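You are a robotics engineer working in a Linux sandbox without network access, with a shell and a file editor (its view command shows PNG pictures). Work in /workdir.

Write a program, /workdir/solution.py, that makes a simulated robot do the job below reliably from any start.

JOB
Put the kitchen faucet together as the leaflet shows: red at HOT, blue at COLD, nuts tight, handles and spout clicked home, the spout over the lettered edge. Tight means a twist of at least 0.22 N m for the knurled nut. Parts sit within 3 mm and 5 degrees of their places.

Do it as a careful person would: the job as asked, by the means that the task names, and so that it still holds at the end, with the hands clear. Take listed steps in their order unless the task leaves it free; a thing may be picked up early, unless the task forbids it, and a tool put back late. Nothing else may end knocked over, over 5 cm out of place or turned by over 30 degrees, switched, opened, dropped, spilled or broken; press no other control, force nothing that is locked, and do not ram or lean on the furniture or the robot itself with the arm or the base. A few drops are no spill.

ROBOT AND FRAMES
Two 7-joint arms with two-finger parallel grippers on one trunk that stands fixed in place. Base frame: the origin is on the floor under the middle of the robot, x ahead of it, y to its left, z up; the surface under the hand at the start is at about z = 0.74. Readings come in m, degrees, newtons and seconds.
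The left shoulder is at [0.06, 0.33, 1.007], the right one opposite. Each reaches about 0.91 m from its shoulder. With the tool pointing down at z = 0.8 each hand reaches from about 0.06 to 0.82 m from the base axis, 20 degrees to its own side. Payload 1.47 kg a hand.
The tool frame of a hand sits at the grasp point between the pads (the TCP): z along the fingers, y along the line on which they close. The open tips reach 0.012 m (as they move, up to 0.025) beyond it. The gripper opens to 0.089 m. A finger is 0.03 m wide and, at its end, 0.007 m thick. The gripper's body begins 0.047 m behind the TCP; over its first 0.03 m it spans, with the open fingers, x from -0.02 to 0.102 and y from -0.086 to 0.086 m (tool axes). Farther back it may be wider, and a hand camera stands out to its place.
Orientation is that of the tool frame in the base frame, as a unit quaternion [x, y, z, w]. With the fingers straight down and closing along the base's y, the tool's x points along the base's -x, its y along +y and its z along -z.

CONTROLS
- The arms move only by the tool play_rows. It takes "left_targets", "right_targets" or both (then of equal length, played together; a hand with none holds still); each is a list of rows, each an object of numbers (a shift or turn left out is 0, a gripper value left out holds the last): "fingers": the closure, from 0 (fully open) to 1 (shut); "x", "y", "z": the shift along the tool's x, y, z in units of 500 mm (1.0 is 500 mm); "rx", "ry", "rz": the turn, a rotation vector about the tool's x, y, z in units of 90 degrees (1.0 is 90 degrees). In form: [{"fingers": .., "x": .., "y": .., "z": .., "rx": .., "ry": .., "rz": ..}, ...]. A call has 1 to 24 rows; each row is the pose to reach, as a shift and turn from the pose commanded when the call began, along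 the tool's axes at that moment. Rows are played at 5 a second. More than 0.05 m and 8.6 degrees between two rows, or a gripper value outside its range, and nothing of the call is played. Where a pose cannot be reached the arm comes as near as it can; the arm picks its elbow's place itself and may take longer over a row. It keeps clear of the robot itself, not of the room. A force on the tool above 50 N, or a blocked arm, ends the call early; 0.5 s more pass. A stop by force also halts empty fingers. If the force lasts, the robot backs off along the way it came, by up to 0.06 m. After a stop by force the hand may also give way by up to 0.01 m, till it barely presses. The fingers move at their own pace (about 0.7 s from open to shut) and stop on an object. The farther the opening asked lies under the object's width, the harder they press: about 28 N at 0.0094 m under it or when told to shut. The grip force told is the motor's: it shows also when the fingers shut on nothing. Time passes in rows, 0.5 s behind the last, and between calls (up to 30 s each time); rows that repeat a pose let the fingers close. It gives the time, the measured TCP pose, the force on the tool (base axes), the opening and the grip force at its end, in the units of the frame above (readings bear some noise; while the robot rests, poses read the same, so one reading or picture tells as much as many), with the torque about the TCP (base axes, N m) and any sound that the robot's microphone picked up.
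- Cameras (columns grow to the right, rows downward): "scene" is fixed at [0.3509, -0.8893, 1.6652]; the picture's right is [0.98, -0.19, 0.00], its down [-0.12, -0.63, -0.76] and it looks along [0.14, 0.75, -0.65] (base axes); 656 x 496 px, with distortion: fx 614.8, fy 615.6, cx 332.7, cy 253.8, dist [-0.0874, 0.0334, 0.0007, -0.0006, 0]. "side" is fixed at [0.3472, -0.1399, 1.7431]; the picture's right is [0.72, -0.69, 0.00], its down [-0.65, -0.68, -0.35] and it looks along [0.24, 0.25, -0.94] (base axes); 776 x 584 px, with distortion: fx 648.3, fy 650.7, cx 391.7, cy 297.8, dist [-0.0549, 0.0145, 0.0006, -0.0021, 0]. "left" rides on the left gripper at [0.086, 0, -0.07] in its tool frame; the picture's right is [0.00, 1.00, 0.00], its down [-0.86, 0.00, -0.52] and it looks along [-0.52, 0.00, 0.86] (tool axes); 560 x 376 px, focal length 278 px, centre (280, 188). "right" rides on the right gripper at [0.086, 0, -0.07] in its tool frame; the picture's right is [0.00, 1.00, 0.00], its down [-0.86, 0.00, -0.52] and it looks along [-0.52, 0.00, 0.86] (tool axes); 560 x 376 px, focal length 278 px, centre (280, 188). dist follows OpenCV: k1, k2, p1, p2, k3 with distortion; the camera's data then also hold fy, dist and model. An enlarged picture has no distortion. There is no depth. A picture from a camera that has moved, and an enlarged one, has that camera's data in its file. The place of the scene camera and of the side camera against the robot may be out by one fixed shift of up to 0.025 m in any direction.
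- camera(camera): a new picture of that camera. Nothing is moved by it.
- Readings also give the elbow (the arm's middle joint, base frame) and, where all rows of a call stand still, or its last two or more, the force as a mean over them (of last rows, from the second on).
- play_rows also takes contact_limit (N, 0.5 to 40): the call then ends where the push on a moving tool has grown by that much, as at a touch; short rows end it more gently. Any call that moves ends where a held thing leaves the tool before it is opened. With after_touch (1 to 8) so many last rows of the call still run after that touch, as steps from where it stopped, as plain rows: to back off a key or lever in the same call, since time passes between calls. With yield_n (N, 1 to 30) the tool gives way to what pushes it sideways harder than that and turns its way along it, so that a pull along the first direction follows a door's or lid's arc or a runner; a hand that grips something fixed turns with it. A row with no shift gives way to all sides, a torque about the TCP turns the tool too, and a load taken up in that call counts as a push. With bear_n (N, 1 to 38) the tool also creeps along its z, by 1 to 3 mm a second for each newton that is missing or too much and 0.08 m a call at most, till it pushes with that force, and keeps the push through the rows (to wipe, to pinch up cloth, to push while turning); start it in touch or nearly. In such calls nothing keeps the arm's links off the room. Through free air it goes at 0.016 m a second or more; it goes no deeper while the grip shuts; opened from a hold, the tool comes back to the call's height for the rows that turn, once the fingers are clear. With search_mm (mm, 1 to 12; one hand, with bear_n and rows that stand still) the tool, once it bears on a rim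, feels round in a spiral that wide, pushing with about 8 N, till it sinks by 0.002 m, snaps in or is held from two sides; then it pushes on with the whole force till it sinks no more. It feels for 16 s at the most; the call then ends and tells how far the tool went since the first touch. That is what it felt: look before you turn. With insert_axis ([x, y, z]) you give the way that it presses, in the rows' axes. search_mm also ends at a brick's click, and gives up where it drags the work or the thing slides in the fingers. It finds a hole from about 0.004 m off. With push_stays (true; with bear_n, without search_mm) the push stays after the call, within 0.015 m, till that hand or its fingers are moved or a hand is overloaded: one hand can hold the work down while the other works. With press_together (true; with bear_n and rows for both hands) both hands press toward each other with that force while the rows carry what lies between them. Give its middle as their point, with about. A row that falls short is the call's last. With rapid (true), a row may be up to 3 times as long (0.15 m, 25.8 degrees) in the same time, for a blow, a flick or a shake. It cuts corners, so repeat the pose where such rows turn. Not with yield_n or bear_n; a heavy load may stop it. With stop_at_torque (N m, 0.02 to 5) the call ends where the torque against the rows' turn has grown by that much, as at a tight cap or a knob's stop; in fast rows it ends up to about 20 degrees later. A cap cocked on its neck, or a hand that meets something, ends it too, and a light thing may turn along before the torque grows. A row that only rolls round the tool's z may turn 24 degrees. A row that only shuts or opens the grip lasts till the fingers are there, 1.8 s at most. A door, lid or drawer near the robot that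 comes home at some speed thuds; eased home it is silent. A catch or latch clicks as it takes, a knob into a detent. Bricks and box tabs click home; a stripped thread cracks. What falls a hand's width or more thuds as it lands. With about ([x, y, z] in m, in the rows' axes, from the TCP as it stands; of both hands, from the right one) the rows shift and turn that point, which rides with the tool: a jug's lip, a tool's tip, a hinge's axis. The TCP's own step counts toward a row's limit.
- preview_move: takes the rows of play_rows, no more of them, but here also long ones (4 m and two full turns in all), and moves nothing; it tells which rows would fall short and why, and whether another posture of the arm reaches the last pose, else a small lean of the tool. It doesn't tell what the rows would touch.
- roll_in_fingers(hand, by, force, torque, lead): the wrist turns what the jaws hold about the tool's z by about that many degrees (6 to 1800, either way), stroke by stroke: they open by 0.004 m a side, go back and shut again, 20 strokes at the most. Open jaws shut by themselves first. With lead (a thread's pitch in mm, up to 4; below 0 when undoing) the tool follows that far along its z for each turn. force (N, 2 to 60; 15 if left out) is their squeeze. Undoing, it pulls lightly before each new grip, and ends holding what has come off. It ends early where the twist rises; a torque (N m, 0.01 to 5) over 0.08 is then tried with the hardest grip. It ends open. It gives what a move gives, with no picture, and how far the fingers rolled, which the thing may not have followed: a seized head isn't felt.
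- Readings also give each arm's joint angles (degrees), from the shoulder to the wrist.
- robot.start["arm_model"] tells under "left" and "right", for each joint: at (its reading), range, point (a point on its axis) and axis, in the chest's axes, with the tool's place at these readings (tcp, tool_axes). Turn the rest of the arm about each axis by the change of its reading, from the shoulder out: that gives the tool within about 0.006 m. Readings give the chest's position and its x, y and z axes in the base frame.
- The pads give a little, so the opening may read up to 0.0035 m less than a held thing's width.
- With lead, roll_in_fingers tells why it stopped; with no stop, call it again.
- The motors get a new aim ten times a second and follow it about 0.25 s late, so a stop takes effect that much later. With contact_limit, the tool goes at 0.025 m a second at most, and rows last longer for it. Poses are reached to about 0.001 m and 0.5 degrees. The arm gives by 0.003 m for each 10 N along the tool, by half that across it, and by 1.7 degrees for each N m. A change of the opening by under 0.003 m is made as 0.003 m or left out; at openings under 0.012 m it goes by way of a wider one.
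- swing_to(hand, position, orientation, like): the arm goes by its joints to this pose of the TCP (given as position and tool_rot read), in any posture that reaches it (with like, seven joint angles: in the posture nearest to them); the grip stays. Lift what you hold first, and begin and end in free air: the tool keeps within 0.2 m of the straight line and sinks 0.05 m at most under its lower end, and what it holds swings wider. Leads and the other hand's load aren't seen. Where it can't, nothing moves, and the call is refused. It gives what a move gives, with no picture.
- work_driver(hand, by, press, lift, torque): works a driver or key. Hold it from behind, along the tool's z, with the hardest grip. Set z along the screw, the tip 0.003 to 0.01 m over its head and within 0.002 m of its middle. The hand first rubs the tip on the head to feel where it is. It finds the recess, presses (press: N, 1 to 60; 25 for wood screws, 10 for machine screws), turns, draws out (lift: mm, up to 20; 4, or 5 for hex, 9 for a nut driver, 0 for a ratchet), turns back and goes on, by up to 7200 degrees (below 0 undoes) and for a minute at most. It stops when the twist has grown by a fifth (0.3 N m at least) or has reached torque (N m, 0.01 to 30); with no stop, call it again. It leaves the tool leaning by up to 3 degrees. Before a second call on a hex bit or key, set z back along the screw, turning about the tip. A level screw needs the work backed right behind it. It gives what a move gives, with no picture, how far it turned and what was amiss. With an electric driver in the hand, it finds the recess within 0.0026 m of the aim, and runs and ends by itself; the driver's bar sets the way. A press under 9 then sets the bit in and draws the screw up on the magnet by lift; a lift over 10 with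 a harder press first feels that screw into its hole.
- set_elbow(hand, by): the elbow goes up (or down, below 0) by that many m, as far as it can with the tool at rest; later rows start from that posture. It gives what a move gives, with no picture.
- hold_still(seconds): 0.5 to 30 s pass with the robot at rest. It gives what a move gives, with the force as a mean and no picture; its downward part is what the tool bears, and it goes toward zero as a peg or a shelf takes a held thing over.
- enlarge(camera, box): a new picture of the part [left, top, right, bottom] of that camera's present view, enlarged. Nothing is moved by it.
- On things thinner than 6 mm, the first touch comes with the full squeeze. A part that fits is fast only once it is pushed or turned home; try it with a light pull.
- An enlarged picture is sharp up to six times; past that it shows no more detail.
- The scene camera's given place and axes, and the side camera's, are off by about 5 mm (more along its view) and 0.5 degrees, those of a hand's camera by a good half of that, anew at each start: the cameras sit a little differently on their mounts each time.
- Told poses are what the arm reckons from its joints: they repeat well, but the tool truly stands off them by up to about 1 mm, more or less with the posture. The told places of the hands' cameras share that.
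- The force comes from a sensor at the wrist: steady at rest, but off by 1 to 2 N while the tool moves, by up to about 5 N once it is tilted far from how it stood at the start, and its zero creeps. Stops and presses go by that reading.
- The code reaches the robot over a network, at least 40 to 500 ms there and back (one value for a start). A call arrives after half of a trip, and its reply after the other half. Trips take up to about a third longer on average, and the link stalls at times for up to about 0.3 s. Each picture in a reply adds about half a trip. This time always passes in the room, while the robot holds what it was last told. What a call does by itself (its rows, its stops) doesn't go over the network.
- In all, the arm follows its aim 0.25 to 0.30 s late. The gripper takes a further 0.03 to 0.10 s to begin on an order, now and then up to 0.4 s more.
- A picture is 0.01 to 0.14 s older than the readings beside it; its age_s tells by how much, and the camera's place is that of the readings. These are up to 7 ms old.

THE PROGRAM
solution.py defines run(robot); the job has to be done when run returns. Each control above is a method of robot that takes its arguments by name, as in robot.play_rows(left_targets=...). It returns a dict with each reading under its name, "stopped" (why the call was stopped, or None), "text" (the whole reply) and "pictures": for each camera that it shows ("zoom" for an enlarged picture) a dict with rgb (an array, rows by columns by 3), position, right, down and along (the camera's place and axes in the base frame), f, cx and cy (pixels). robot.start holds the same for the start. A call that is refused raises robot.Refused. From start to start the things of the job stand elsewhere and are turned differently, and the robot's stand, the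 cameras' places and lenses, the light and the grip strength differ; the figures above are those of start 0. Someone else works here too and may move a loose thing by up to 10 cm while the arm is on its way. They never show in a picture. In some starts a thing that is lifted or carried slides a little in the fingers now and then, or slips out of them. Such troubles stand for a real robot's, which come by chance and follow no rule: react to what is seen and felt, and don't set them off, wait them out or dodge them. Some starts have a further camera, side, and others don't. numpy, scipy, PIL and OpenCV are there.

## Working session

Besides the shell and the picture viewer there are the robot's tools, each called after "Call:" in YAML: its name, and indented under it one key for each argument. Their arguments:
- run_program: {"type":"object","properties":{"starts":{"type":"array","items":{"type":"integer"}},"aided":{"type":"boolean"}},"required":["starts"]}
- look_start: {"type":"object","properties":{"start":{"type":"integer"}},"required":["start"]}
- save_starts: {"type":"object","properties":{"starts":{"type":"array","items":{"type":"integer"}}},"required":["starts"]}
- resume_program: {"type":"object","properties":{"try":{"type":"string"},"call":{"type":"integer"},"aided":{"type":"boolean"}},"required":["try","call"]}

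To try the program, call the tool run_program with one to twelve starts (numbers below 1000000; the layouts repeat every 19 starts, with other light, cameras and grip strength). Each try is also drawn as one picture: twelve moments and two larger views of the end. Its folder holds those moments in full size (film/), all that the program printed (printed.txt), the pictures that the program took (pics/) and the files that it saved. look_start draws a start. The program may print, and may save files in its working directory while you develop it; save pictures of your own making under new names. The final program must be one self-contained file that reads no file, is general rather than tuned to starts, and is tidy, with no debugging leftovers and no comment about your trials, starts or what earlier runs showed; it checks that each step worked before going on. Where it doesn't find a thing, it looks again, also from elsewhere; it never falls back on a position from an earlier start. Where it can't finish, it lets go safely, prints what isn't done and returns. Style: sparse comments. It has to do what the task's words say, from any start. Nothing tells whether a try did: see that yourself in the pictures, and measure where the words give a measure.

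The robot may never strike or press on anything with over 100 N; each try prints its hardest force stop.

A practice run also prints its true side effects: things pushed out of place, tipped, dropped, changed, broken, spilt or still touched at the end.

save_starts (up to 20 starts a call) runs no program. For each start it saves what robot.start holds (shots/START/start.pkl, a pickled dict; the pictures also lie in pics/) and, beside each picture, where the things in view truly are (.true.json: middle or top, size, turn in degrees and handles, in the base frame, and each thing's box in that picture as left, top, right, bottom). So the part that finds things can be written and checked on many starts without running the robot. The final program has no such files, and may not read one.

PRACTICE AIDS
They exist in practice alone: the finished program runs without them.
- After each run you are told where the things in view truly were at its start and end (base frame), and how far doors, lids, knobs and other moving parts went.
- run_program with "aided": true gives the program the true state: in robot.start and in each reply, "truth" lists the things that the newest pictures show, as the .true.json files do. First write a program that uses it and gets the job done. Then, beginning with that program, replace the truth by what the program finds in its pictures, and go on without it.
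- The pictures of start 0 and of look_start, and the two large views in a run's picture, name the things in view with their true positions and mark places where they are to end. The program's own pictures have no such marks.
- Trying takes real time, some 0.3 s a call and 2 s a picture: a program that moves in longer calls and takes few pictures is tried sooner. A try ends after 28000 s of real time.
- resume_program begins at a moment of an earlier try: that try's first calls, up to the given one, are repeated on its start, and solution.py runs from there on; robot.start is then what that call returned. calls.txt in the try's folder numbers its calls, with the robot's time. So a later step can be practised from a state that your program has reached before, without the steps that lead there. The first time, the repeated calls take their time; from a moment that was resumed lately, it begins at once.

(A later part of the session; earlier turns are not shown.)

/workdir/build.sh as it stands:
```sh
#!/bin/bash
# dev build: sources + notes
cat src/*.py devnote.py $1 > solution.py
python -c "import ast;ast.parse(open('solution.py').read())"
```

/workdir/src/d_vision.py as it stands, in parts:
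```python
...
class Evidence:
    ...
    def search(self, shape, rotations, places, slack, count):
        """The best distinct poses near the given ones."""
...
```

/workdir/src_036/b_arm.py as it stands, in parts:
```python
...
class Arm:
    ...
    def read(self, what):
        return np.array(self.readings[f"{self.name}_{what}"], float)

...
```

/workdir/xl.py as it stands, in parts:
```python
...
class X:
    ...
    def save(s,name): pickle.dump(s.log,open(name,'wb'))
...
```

Call:
run_program:
  starts: [95,96,97,98,99,100,101,102,103,104]

```text
start 95: the program ran to its end; ended at 1377 s after 761 calls; force stops 0; side effects: none; picture: runs/036_start95/film.png
truly, at the start (base frame, m): deck plate middle [0.537, 0.049, 0.748], turned -94.0 degrees; hot cartridge middle [0.535, 0.218, 0.768], turned -162.0 degrees; cold cartridge middle [0.782, 0.247, 0.768], turned -164.0 degrees; spout collar middle [0.415, 0.086, 0.752], turned 124.0 degrees; knurled nut middle [0.482, 0.282, 0.75], turned -178.0 degrees; red capped handle middle [0.448, -0.128, 0.757], turned -95.0 degrees; knurled nut middle [0.439, 0.205, 0.75], turned -66.0 degrees; blue capped handle middle [0.506, -0.203, 0.757], turned 180.0 degrees; faucet spout middle [0.579, -0.085, 0.779], turned 58.0 degrees
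truly, at the end (base frame, m): deck plate middle [0.65, 0.031, 0.798], turned -91.0 degrees; hot cartridge middle [0.65, 0.132, 0.83], turned -171.0 degrees; cold cartridge middle [0.649, -0.072, 0.83], turned -158.0 degrees; spout collar middle [0.65, 0.03, 0.818], turned 122.0 degrees; knurled nut middle [0.65, 0.132, 0.827], turned 162.0 degrees; red capped handle middle [0.65, 0.132, 0.857], turned -90.0 degrees; knurled nut middle [0.65, -0.072, 0.827], turned -68.0 degrees; blue capped handle middle [0.649, -0.072, 0.857], turned 180.0 degrees; faucet spout middle [0.605, 0.03, 0.9], turned -91.0 degrees; folded blue t-shirt middle [0.611, -0.45, 0.769], turned -89.0 degrees; folded blue t-shirt middle [0.607, -0.448, 0.749], turned -91.0 degrees
the faucet is together

start 96: the program ran to its end; ended at 1593 s after 859 calls; force stops 0; side effects: none; picture: runs/036_start96/film.png
truly, at the start (base frame, m): deck plate middle [0.52, -0.065, 0.748], turned -87.0 degrees; hot cartridge middle [0.757, -0.075, 0.768], turned 91.0 degrees; cold cartridge middle [0.571, 0.26, 0.768], turned 178.0 degrees; spout collar middle [0.434, -0.051, 0.752], turned 34.0 degrees; knurled nut middle [0.527, 0.192, 0.75], turned -52.0 degrees; red capped handle middle [0.492, -0.251, 0.757], turned -84.0 degrees; knurled nut middle [0.476, 0.113, 0.75], turned -170.0 degrees; blue capped handle middle [0.59, -0.267, 0.757], turned -75.0 degrees; faucet spout middle [0.744, -0.249, 0.755], turned 169.0 degrees
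truly, at the end (base frame, m): deck plate middle [0.65, -0.02, 0.798], turned -90.0 degrees; hot cartridge middle [0.65, 0.081, 0.83], turned 88.0 degrees; cold cartridge middle [0.65, -0.122, 0.83], turned -179.0 degrees; spout collar middle [0.65, -0.022, 0.818], turned 30.0 degrees; knurled nut middle [0.65, -0.122, 0.827], turned -51.0 degrees; red capped handle middle [0.65, 0.081, 0.857], turned -90.0 degrees; knurled nut middle [0.65, 0.082, 0.827], turned -168.0 degrees; blue capped handle middle [0.65, -0.122, 0.857], turned -90.0 degrees; faucet spout middle [0.604, -0.02, 0.9], turned -90.0 degrees; folded blue t-shirt middle [0.611, -0.5, 0.769], turned -89.0 degrees; folded blue t-shirt middle [0.607, -0.498, 0.749], turned -91.0 degrees
the spout slipped out of the fingers
the deck plate could not be reached
the faucet is together

start 97: the program ran to its end; ended at 1676 s after 905 calls; force stops 0; side effects: none; picture: runs/036_start97/film.png
truly, at the start (base frame, m): deck plate middle [0.604, 0.086, 0.748], turned -80.0 degrees; hot cartridge middle [0.829, 0.255, 0.768], turned 27.0 degrees; cold cartridge middle [0.72, 0.287, 0.768], turned 122.0 degrees; spout collar middle [0.492, 0.095, 0.752], turned 83.0 degrees; knurled nut middle [0.533, 0.283, 0.75], turned -20.0 degrees; red capped handle middle [0.459, -0.068, 0.757], turned -141.0 degrees; knurled nut middle [0.484, 0.198, 0.75], turned -3.0 degrees; blue capped handle middle [0.52, -0.193, 0.757], turned -131.0 degrees; faucet spout middle [0.715, -0.198, 0.755], turned 176.0 degrees
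truly, at the end (base frame, m): deck plate middle [0.699, 0.029, 0.798], turned -90.0 degrees; hot cartridge middle [0.699, 0.132, 0.83], turned 28.0 degrees; cold cartridge middle [0.7, -0.072, 0.83], turned 108.0 degrees; spout collar middle [0.699, 0.03, 0.818], turned 80.0 degrees; knurled nut middle [0.7, -0.072, 0.827], turned -25.0 degrees; red capped handle middle [0.699, 0.132, 0.857], turned -180.0 degrees; knurled nut middle [0.7, 0.132, 0.827], turned -2.0 degrees; blue capped handle middle [0.7, -0.072, 0.857], turned -90.0 degrees; faucet spout middle [0.655, 0.03, 0.9], turned -90.0 degrees; folded blue t-shirt middle [0.661, -0.45, 0.769], turned -89.0 degrees
the deck plate slipped out of the fingers
the hot nut slipped out of the fingers
the faucet is together

start 98: the program ran to its end; ended at 1472 s after 702 calls; force stops 0; side effects: none; picture: runs/036_start98/film.png
truly, at the start (base frame, m): deck plate middle [0.544, -0.071, 0.748], turned -79.0 degrees; hot cartridge middle [0.727, -0.069, 0.768], turned -24.0 degrees; cold cartridge middle [0.752, 0.054, 0.768], turned -63.0 degrees; spout collar middle [0.436, -0.186, 0.752], turned 142.0 degrees; knurled nut middle [0.432, 0.127, 0.75], turned 142.0 degrees; red capped handle middle [0.483, -0.27, 0.757], turned 135.0 degrees; knurled nut middle [0.446, 0.021, 0.75], turned 15.0 degrees; blue capped handle middle [0.572, -0.364, 0.757], turned 14.0 degrees; faucet spout middle [0.683, -0.342, 0.766], turned -89.0 degrees
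truly, at the end (base frame, m): deck plate middle [0.65, -0.12, 0.798], turned -90.0 degrees; hot cartridge middle [0.65, -0.019, 0.83], turned -27.0 degrees; cold cartridge middle [0.65, -0.222, 0.83], turned -60.0 degrees; spout collar middle [0.65, -0.119, 0.818], turned 149.0 degrees; knurled nut middle [0.65, -0.222, 0.827], turned 142.0 degrees; red capped handle middle [0.65, -0.019, 0.857], turned 90.0 degrees; knurled nut middle [0.65, -0.018, 0.827], turned 14.0 degrees; blue capped handle middle [0.65, -0.222, 0.857], turned 0.0 degrees; faucet spout middle [0.604, -0.12, 0.9], turned -90.0 degrees; folded blue t-shirt middle [0.611, -0.6, 0.769], turned -89.0 degrees; folded blue t-shirt middle [0.607, -0.598, 0.749], turned -91.0 degrees
the faucet is together

start 99: the program ran to its end; ended at 2455 s after 1181 calls; force stops 0; side effects: none; picture: runs/036_start99/film.png
truly, at the start (base frame, m): deck plate middle [0.531, 0.05, 0.748], turned -96.0 degrees; hot cartridge middle [0.747, 0.068, 0.768], turned -24.0 degrees; cold cartridge middle [0.55, 0.233, 0.768], turned -97.0 degrees; spout collar middle [0.438, -0.023, 0.752], turned -154.0 degrees; knurled nut middle [0.543, 0.305, 0.75], turned -80.0 degrees; red capped handle middle [0.421, -0.15, 0.757], turned -4.0 degrees; knurled nut middle [0.482, 0.231, 0.75], turned 109.0 degrees; blue capped handle middle [0.507, -0.14, 0.757], turned 39.0 degrees; faucet spout middle [0.585, -0.098, 0.765], turned -149.0 degrees
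truly, at the end (base frame, m): deck plate middle [0.651, 0.029, 0.798], turned -90.0 degrees; hot cartridge middle [0.65, 0.132, 0.83], turned -19.0 degrees; cold cartridge middle [0.65, -0.072, 0.83], turned -103.0 degrees; spout collar middle [0.65, 0.03, 0.818], turned -159.0 degrees; knurled nut middle [0.65, 0.132, 0.827], turned 142.0 degrees; red capped handle middle [0.65, 0.132, 0.857], turned -1.0 degrees; knurled nut middle [0.65, -0.072, 0.827], turned 106.0 degrees; blue capped handle middle [0.65, -0.072, 0.857], turned 0.0 degrees; faucet spout middle [0.605, 0.029, 0.9], turned -90.0 degrees; folded blue t-shirt middle [0.611, -0.45, 0.769], turned -89.0 degrees; folded blue t-shirt middle [0.607, -0.448, 0.749], turned -91.0 degrees
the deck plate could not be drawn out
the hot nut slipped out of the fingers
the hot nut slipped out of the fingers
the hot nut has shifted
the hot handle slipped out of the fingers
the faucet is together

start 100: the program ran to its end; ended at 1629 s after 812 calls; force stops 0; side effects: none; picture: runs/036_start100/film.png
truly, at the start (base frame, m): deck plate middle [0.523, -0.024, 0.748], turned -95.0 degrees; hot cartridge middle [0.75, -0.053, 0.768], turned -118.0 degrees; cold cartridge middle [0.734, 0.055, 0.768], turned 81.0 degrees; spout collar middle [0.537, 0.193, 0.752], turned -173.0 degrees; knurled nut middle [0.442, 0.204, 0.75], turned -135.0 degrees; red capped handle middle [0.433, -0.083, 0.757], turned 113.0 degrees; knurled nut middle [0.439, 0.061, 0.75], turned -37.0 degrees; blue capped handle middle [0.544, -0.21, 0.757], turned 61.0 degrees; faucet spout middle [0.668, -0.257, 0.755], turned -154.0 degrees
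truly, at the end (base frame, m): deck plate middle [0.65, -0.02, 0.798], turned -90.0 degrees; hot cartridge middle [0.65, 0.081, 0.83], turned -126.0 degrees; cold cartridge middle [0.65, -0.122, 0.83], turned 81.0 degrees; spout collar middle [0.65, -0.02, 0.818], turned -166.0 degrees; knurled nut middle [0.65, 0.082, 0.827], turned -138.0 degrees; red capped handle middle [0.65, 0.081, 0.857], turned 90.0 degrees; knurled nut middle [0.65, -0.122, 0.827], turned -46.0 degrees; blue capped handle middle [0.65, -0.122, 0.857], turned 90.0 degrees; faucet spout middle [0.604, -0.02, 0.9], turned -90.0 degrees; folded blue t-shirt middle [0.611, -0.501, 0.769], turned -89.0 degrees; folded blue t-shirt middle [0.607, -0.498, 0.749], turned -91.0 degrees
the cold nut slipped out of the fingers
the faucet is together

start 101: the program ran to its end; ended at 1270 s after 712 calls; force stops 0; side effects: none; picture: runs/036_start101/film.png
truly, at the start (base frame, m): deck plate middle [0.532, -0.042, 0.748], turned -83.0 degrees; hot cartridge middle [0.689, 0.117, 0.768], turned -150.0 degrees; cold cartridge middle [0.797, 0.134, 0.768], turned 89.0 degrees; spout collar middle [0.461, 0.161, 0.752], turned 165.0 degrees; knurled nut middle [0.542, 0.17, 0.75], turned -154.0 degrees; red capped handle middle [0.423, -0.059, 0.757], turned -173.0 degrees; knurled nut middle [0.444, 0.05, 0.75], turned 100.0 degrees; blue capped handle middle [0.501, -0.327, 0.757], turned -74.0 degrees; faucet spout middle [0.671, -0.32, 0.761], turned 48.0 degrees
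truly, at the end (base frame, m): deck plate middle [0.651, -0.071, 0.798], turned -90.0 degrees; hot cartridge middle [0.65, 0.032, 0.83], turned -150.0 degrees; cold cartridge middle [0.65, -0.172, 0.83], turned 80.0 degrees; spout collar middle [0.65, -0.07, 0.818], turned 159.0 degrees; knurled nut middle [0.65, 0.032, 0.827], turned -159.0 degrees; red capped handle middle [0.65, 0.032, 0.857], turned -180.0 degrees; knurled nut middle [0.65, -0.172, 0.827], turned 91.0 degrees; blue capped handle middle [0.65, -0.172, 0.857], turned -90.0 degrees; faucet spout middle [0.604, -0.071, 0.9], turned -89.0 degrees; folded blue t-shirt middle [0.613, -0.553, 0.769], turned -90.0 degrees; folded blue t-shirt middle [0.606, -0.55, 0.749], turned -92.0 degrees
the faucet is together

start 102: the program ran to its end; ended at 1659 s after 784 calls; force stops 0; side effects: none; picture: runs/036_start102/film.png
truly, at the start (base frame, m): deck plate middle [0.52, -0.069, 0.748], turned -95.0 degrees; hot cartridge middle [0.576, 0.101, 0.768], turned 147.0 degrees; cold cartridge middle [0.739, -0.025, 0.768], turned 129.0 degrees; spout collar middle [0.452, -0.294, 0.752], turned 109.0 degrees; knurled nut middle [0.459, 0.162, 0.75], turned -49.0 degrees; red capped handle middle [0.431, -0.144, 0.757], turned -87.0 degrees; knurled nut middle [0.447, 0.01, 0.75], turned 178.0 degrees; blue capped handle middle [0.539, -0.304, 0.757], turned 169.0 degrees; faucet spout middle [0.618, -0.235, 0.782], turned -126.0 degrees
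truly, at the end (base frame, m): deck plate middle [0.649, -0.07, 0.798], turned -90.0 degrees; hot cartridge middle [0.65, 0.032, 0.83], turned 157.0 degrees; cold cartridge middle [0.65, -0.172, 0.83], turned 123.0 degrees; spout collar middle [0.65, -0.07, 0.818], turned 115.0 degrees; knurled nut middle [0.65, -0.172, 0.827], turned -73.0 degrees; red capped handle middle [0.65, 0.032, 0.857], turned -90.0 degrees; knurled nut middle [0.65, 0.032, 0.827], turned 172.0 degrees; blue capped handle middle [0.65, -0.172, 0.857], turned -180.0 degrees; faucet spout middle [0.604, -0.07, 0.9], turned -90.0 degrees; folded blue t-shirt middle [0.611, -0.55, 0.769], turned -89.0 degrees; folded blue t-shirt middle [0.607, -0.548, 0.749], turned -91.0 degrees
the cold nut slipped out of the fingers
the faucet is together

start 103: the program ran to its end; ended at 1423 s after 706 calls; force stops 0; side effects: none; picture: runs/036_start103/film.png
truly, at the start (base frame, m): deck plate middle [0.537, -0.018, 0.748], turned -88.0 degrees; hot cartridge middle [0.798, 0.148, 0.768], turned 125.0 degrees; cold cartridge middle [0.75, 0.022, 0.768], turned 154.0 degrees; spout collar middle [0.425, -0.024, 0.752], turned -114.0 degrees; knurled nut middle [0.474, 0.182, 0.75], turned 23.0 degrees; red capped handle middle [0.435, -0.201, 0.757], turned 159.0 degrees; knurled nut middle [0.424, 0.063, 0.75], turned 23.0 degrees; blue capped handle middle [0.485, -0.299, 0.757], turned -86.0 degrees; faucet spout middle [0.639, -0.296, 0.755], turned -7.0 degrees
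truly, at the end (base frame, m): deck plate middle [0.651, -0.07, 0.798], turned -90.0 degrees; hot cartridge middle [0.65, 0.032, 0.83], turned 128.0 degrees; cold cartridge middle [0.65, -0.173, 0.83], turned 128.0 degrees; spout collar middle [0.65, -0.07, 0.818], turned -118.0 degrees; knurled nut middle [0.65, 0.032, 0.827], turned 23.0 degrees; red capped handle middle [0.65, 0.032, 0.857], turned 180.0 degrees; knurled nut middle [0.65, -0.172, 0.827], turned 23.0 degrees; blue capped handle middle [0.65, -0.173, 0.857], turned -90.0 degrees; faucet spout middle [0.604, -0.07, 0.9], turned -90.0 degrees; folded blue t-shirt middle [0.611, -0.55, 0.769], turned -89.0 degrees; folded blue t-shirt middle [0.607, -0.548, 0.749], turned -91.0 degrees
the faucet is together

start 104: the program ran to its end; ended at 1863 s after 1080 calls; force stops 0; side effects: fc handle hot on the floor; picture: runs/036_start104/film.png
truly, at the start (base frame, m): deck plate middle [0.529, -0.121, 0.748], turned -88.0 degrees; hot cartridge middle [0.734, -0.098, 0.768], turned -51.0 degrees; cold cartridge middle [0.74, 0.041, 0.768], turned 28.0 degrees; spout collar middle [0.422, -0.131, 0.752], turned -95.0 degrees; knurled nut middle [0.472, 0.075, 0.75], turned 38.0 degrees; red capped handle middle [0.44, -0.212, 0.757], turned -52.0 degrees; knurled nut middle [0.455, -0.053, 0.75], turned -169.0 degrees; blue capped handle middle [0.521, -0.302, 0.757], turned 4.0 degrees; faucet spout middle [0.697, -0.248, 0.789], turned 143.0 degrees
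truly, at the end (base frame, m): 
the cold cartridge slipped out of the fingers
the hot nut slipped out of the fingers
the hot handle slipped out of the fingers
the hot handle is nowhere to be seen
not done: hot handle, cold handle, collar, spout
```

View /workdir/runs/036_start104/film.png

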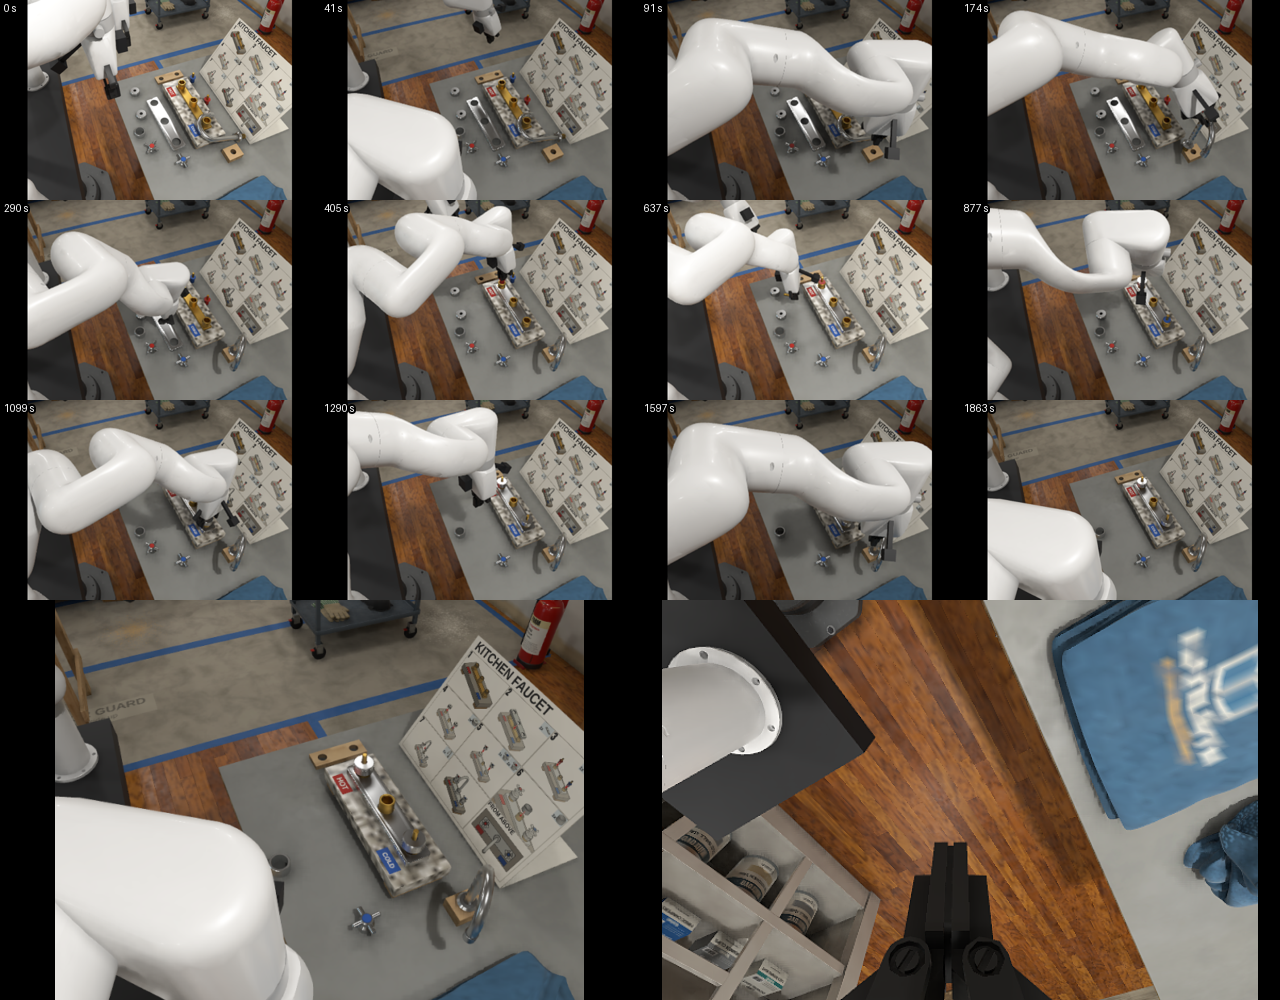

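```bash
cd /workdir; ls runs/036_start104 runs/036_start104/film; ls runs/036_start104/pics | wc -l; cat runs/036_start104/printed.txt; grep -n -i "left the tool\|stopp\|thud" runs/036_start104/calls.txt | cut -c1-220 | tail -20; tail -3 runs/036_start104/calls.txt
```

```text
runs/036_start104:
calls.txt
film
film.png
pics
printed.txt
solution.py

runs/036_start104/film:
00_0s.png
01_41s.png
02_91s.png
03_174s.png
04_290s.png
05_405s.png
06_637s.png
07_877s.png
08_1099s.png
09_1290s.png
10_1597s.png
11_1863s.png
608
the cold cartridge slipped out of the fingers
the hot nut slipped out of the fingers
the hot handle slipped out of the fingers
the hot handle is nowhere to be seen
not done: hot handle, cold handle, collar, spout
1078 1859.1 s preview_move
1079 1862.0 s play_rows
1080 1863.3 s set_elbow
```

```bash
cd /workdir && awk '$2>1255 && $2<1345' runs/036_start104/calls.txt | cut -c1-120 | tr '\n' ';'; echo; ls runs/036_start104/pics | grep png | sed -n '100,150p' | tr '\n' ' '
```

```text
676 1260.0 s play_rows;677 1261.0 s set_elbow;678 1261.2 s preview_move;679 1266.4 s play_rows;680 1267.3 s set_elbow;681 1267.5 s preview_move;682 1272.7 s play_rows;683 1273.7 s set_elbow;684 1273.8 s preview_move;685 1279.1 s play_rows;686 1280.1 s set_elbow;687 1280.2 s preview_move;688 1282.0 s play_rows;689 1283.0 s set_elbow;690 1283.1 s enlarge;691 1283.3 s enlarge;692 1283.5 s enlarge;693 1283.7 s enlarge;694 1284.8 s set_elbow;695 1285.0 s preview_move;696 1290.3 s play_rows;697 1291.2 s set_elbow;698 1291.4 s preview_move;699 1296.6 s play_rows;700 1297.6 s set_elbow;701 1297.7 s preview_move;702 1298.9 s play_rows;703 1299.9 s set_elbow;704 1300.0 s enlarge;705 1300.1 s enlarge;706 1300.3 s enlarge;707 1300.4 s enlarge;708 1301.6 s set_elbow;709 1301.8 s preview_move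;710 1307.0 s play_rows;711 1307.1 s preview_move;712 1308.6 s play_rows;713 1309.5 s set_elbow;714 1309.6 s enlarge;715 1309.9 s enlarge;716 1310.1 s enlarge;717 1310.3 s enlarge;718 1311.4 s set_elbow;719 1311.6 s preview_move;720 1316.9 s play_rows;721 1317.0 s preview_move;722 1320.2 s play_rows;723 1320.3 s enlarge;724 1320.5 s enlarge;725 1320.6 s enlarge;726 1320.8 s enlarge;
1087_zoom.png 1096_zoom.png 1097_zoom.png 1098_zoom.png 1099_zoom.png 1102_zoom.png 1103_zoom.png 1104_zoom.png 1105_zoom.png 1108_zoom.png 1109_zoom.png 1110_zoom.png 1111_zoom.png 1114_zoom.png 1115_zoom.png 1116_zoom.png 1117_zoom.png 1122_zoom.png 1123_zoom.png 1124_zoom.png 1125_zoom.png 1130_zoom.png 1131_zoom.png 1132_zoom.png 1133_zoom.png 117_zoom.png 142_zoom.png 148_zoom.png 161_zoom.png 174_zoom.png 175_zoom.png 184_zoom.png 194_zoom.png 203_zoom.png 213_zoom.png 224_zoom.png 231_zoom.png 240_zoom.png 241_zoom.png 252_zoom.png 260_zoom.png 267_zoom.png 294_zoom.png 295_zoom.png 305_zoom.png 325_zoom.png 326_zoom.png 327_zoom.png 328_zoom.png 338_zoom.png 339_zoom.png 
```

View /workdir/runs/036_start104/film/09_1290s.png

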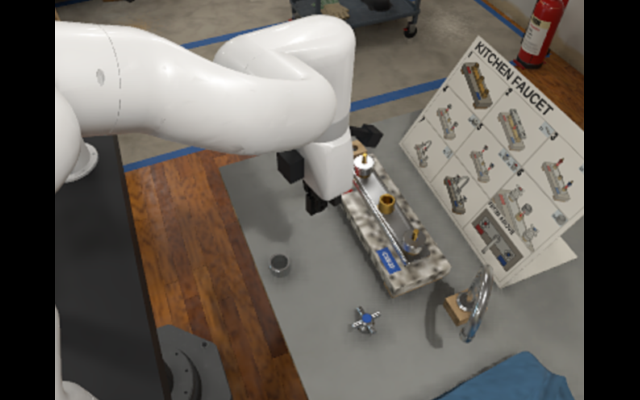

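```bash
cd /workdir && awk '$2>1195 && $2<1262' runs/036_start104/calls.txt | cut -c1-120 | tr '\n' ';'; echo; ls runs/036_start104/pics | grep png | sort -n | awk -F_ '$1>670 && $1<760' | tr '\n' ' '
```

```text
641 1196.5 s play_rows;642 1196.6 s enlarge;643 1196.9 s preview_move;644 1202.2 s play_rows;645 1202.3 s preview_move;646 1206.4 s play_rows;647 1207.4 s set_elbow;648 1207.5 s enlarge;649 1209.0 s set_elbow;650 1209.2 s preview_move;651 1214.4 s play_rows;652 1214.5 s preview_move;653 1218.8 s play_rows;654 1219.0 s preview_move;655 1224.3 s play_rows;656 1225.2 s set_elbow;657 1225.5 s preview_move;658 1228.5 s play_rows;659 1229.5 s set_elbow;660 1229.6 s enlarge;661 1231.0 s play_rows;662 1234.4 s play_rows;663 1236.2 s play_rows;664 1237.4 s hold_still;665 1240.0 s play_rows;666 1241.0 s set_elbow;667 1241.8 s preview_move;668 1243.2 s play_rows;669 1244.3 s hold_still;670 1245.5 s hold_still;671 1248.1 s play_rows;672 1250.8 s play_rows;673 1253.5 s play_rows;674 1254.5 s set_elbow;675 1254.8 s preview_move;676 1260.0 s play_rows;677 1261.0 s set_elbow;678 1261.2 s preview_move;
695_zoom.png 701_zoom.png 714_zoom.png 744_zoom.png 745_zoom.png 746_zoom.png 747_zoom.png 759_zoom.png 
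```

```bash
cd /workdir && cat > solution.py <<'E'
def run(robot):
    s = robot.start
    print(s["text"][:1500])
E
```

```text
(no output)
```

Call:
resume_program:
  try: "036_start104"
  call: 668

```text
start 104: the program ran to its end; ended at 1243 s after 0 calls; force stops 0; side effects: fc handle hot on the floor; picture: runs/037_start104/film.png
truly, at the start (base frame, m): deck plate middle [0.529, -0.121, 0.748], turned -88.0 degrees; hot cartridge middle [0.734, -0.098, 0.768], turned -51.0 degrees; cold cartridge middle [0.74, 0.041, 0.768], turned 28.0 degrees; spout collar middle [0.422, -0.131, 0.752], turned -95.0 degrees; knurled nut middle [0.472, 0.075, 0.75], turned 38.0 degrees; red capped handle middle [0.44, -0.212, 0.757], turned -52.0 degrees; knurled nut middle [0.455, -0.053, 0.75], turned -169.0 degrees; blue capped handle middle [0.521, -0.302, 0.757], turned 4.0 degrees; faucet spout middle [0.697, -0.248, 0.789], turned 143.0 degrees
truly, at the end (base frame, m): deck plate middle [0.65, -0.12, 0.798], turned -90.0 degrees; hot cartridge middle [0.65, -0.018, 0.83], turned -53.0 degrees; cold cartridge middle [0.65, -0.222, 0.83], turned -38.0 degrees; spout collar middle [0.422, -0.131, 0.752], turned -95.0 degrees; knurled nut middle [0.65, -0.018, 0.827], turned 41.0 degrees; red capped handle middle [0.295, -0.149, 0.363], turned -63.0 degrees; knurled nut middle [0.65, -0.222, 0.827], turned -172.0 degrees; blue capped handle middle [0.521, -0.302, 0.757], turned 4.0 degrees; faucet spout middle [0.665, -0.379, 0.836], turned -45.0 degrees; faucet leaflet middle [0.889, -0.131, 0.873], turned -92.0 degrees; folded blue t-shirt middle [0.607, -0.598, 0.749], turned -91.0 degrees; folded blue t-shirt middle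 [0.612, -0.6, 0.769], turned -89.0 degrees
clock: 1243.2
left_position: [0.3003, 0.4704, 1.0502]
left_tool_rot: [0.866, -0.499, 0.0, 0.001]
left_force: [0.3, 0.4, 0.1]
left_torque: [-0.05, 0.05, 0.01]
left_width: 0.0
left_grip_force: 23.2
left_joint angles: [-5.4, -42.2, -17.3, 137.0, -11.5, 84.1, -77.1]
left_elbow: [-0.1, 0.3299, 1.2579]
right_position: [0.4785, -0.1773, 0.8177]
right_tool_rot: [0.125, 0.992, 0.017, -0.003]
right_force: [-0.8, 0.0, 0.4]
right_torque: [-0.01, -0.14, 0.0]
right_width: 0.0
right_grip_force: 14.6
right_joint angles: [-1.1, 9.5, 20.4, 133.6, -2.3, 37.0, -144.8]
right_elbow: [0.157, -0.3141, 1.2879]
right joints allow a turn about the tool's z of: [330.0, -30.0]
chest position: [0.0001, 0.0, 1.007]
chest axes: [[1.0, 0.0, 0.0], [0.0, 1.0, 0.0001], [0.0, -0.0001, 1.0]]
stopped in row 5 (right hand): the held thing left the tool; the commanded pose is now the measured one
```

```bash
cd /workdir && cp final_036.py solution.py
```

```text
(no output)
```

```bash
cd /workdir && cat > t64.py <<'E'
import glob,re
import numpy as np
for f in sorted(glob.glob('runs/0[23]*/notes.txt')):
    L=open(f).read().split('\n')
    for i,l in enumerate(L):
        if 'TROUBLE' in l and 'slipped out' in l:
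            forced=any('DROPPED' in x for x in L[max(0,i-4):i])
            st=[x for x in L[max(0,i-4):i] if 'left the tool' in x]
            nx=[x for x in L[i:i+40] if 'search#' in x or 'overlook#' in x]
            if forced or not nx: continue
            m=re.search(r'true-fit \[([^\]]*)\] yaw (\S+) tilt (\S+)',nx[0])
            p=re.search(r'p=\[([^\]]*)\]',st[-1]).group(1) if st else ''
            print(f.split('/')[1],l.split('the ')[1].split(' slipped')[0].ljust(15),'hand',np.array(p.split(),float).round(),'moved',m and np.array(m.group(1).split(),float).round(),m and m.group(3))
E
python t64.py
```

```text
025_start28 deck plate      hand [ 523. -100.  805.] moved [  3.   0. -40.] 0
026_start39 spout           hand [ 675. -303.  866.] moved [ 30. -14. -89.] 82
026_start46 deck plate      hand [520.  -5. 805.] moved [  2.   2. -41.] 0
030_start51 deck plate      hand [576. -11. 844.] moved [ -2.   0. -78.] 0
032_start66 hot nut         hand [464. -52. 798.] moved [  1.  -5. -30.] 0
032_start67 spout           hand [543.  16. 953.] moved [  27.   -2. -162.] 96
032_start71 spout           hand [ 757. -398.  802.] moved [ -1.   0. -26.] 94
032_start74 cold nut        hand [493. 247. 912.] moved [157. -15. -67.] 0
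033_start77 spout           hand [ 796. -300.  832.] moved [  9.  -1. -59.] 94
033_start77 spout           hand [ 658. -302.  876.] moved [ -8. -38. -97.] 81
033_start79 spout           hand [ 719. -355.  887.] moved [ 59.  23. -80.] 94
034_start79 deck plate      hand [524. -70. 796.] moved [  1.   0. -32.] 0
034_start79 hot nut         hand [432. 128. 791.] moved [  0.  -1. -22.] 0
034_start79 hot handle      hand [478. -44. 825.] moved [ -4.  66. -48.] 74
034_start79 collar          hand [ 435. -185.  801.] moved [ -2.  -2. -32.] 0
034_start79 collar          hand [479. -27. 816.] moved [ -3.  71. -47.] 0
034_start81 hot cartridge   hand [529. -28. 862.] moved [ 12. 125. -86.] 82
034_start84 spout           hand [ 654. -366.  796.] moved [  1.  -1. -22.] 94
034_start84 deck plate      hand [649. -62. 830.] moved [  0.  -0. -16.] 0
034_start87 cold handle     hand [ 508. -207.  871.] moved [-112.  -21.  -91.] 74
035_start91 cold cartridge  hand [500. -71. 838.] moved [-14.  14. -40.] 0
035_start91 cold handle     hand [ 529. -321.  870.] moved [ -8. -21. -92.] 0
```

```bash
cd /workdir && python - <<'E'
from PIL import Image
ims=[Image.open(f'runs/036_start{s}/film.png').crop((50,600,590,1000)) for s in range(95,104)]
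W=Image.new('RGB',(540*3,400*3))
for k,im in enumerate(ims): W.paste(im,(540*(k%3),400*(k//3)))
W.save('v/ends036.png')
E
```

```text
(no output)
```

View /workdir/v/ends036.png

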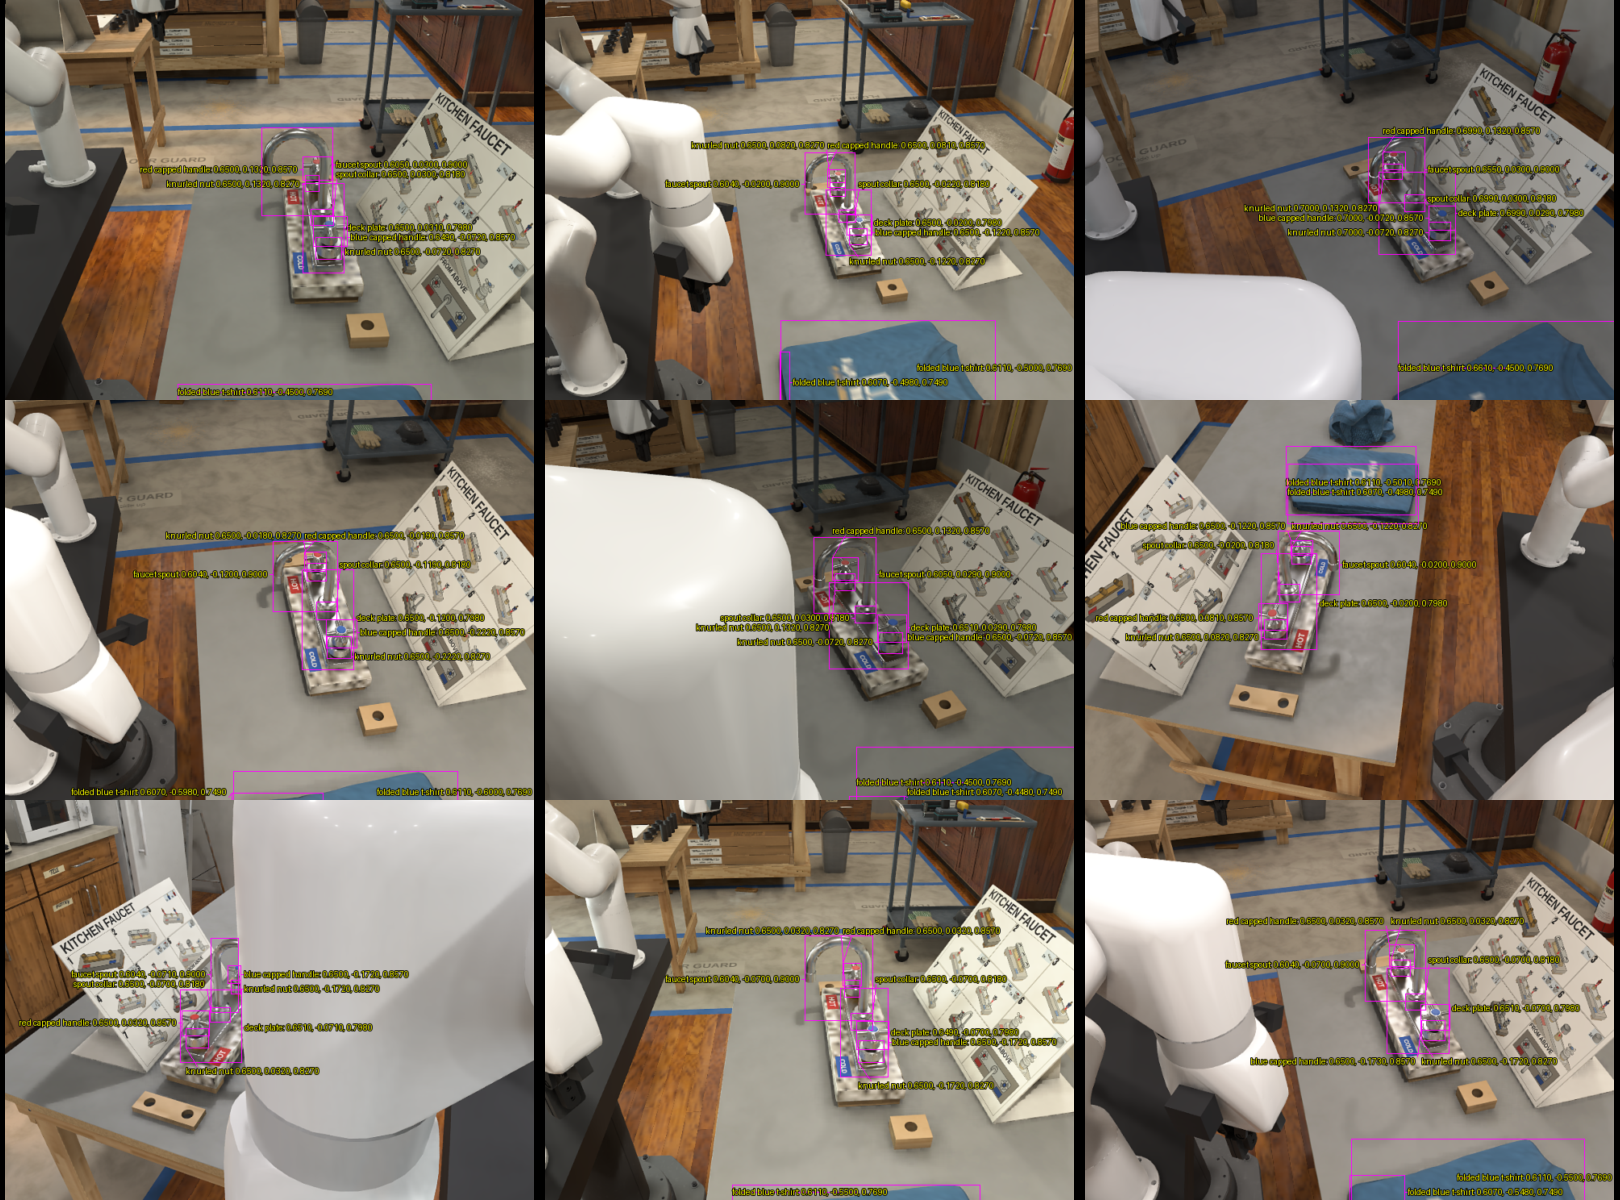

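```bash
cd /workdir && ./build.sh && tail -3 solution.py
```

```text
    if a and isinstance(a[0],str) and a[0]=='TROUBLE' and not isinstance(a[1],Trouble):
        import traceback;_p(traceback.format_exc())
    _note(*a)
```

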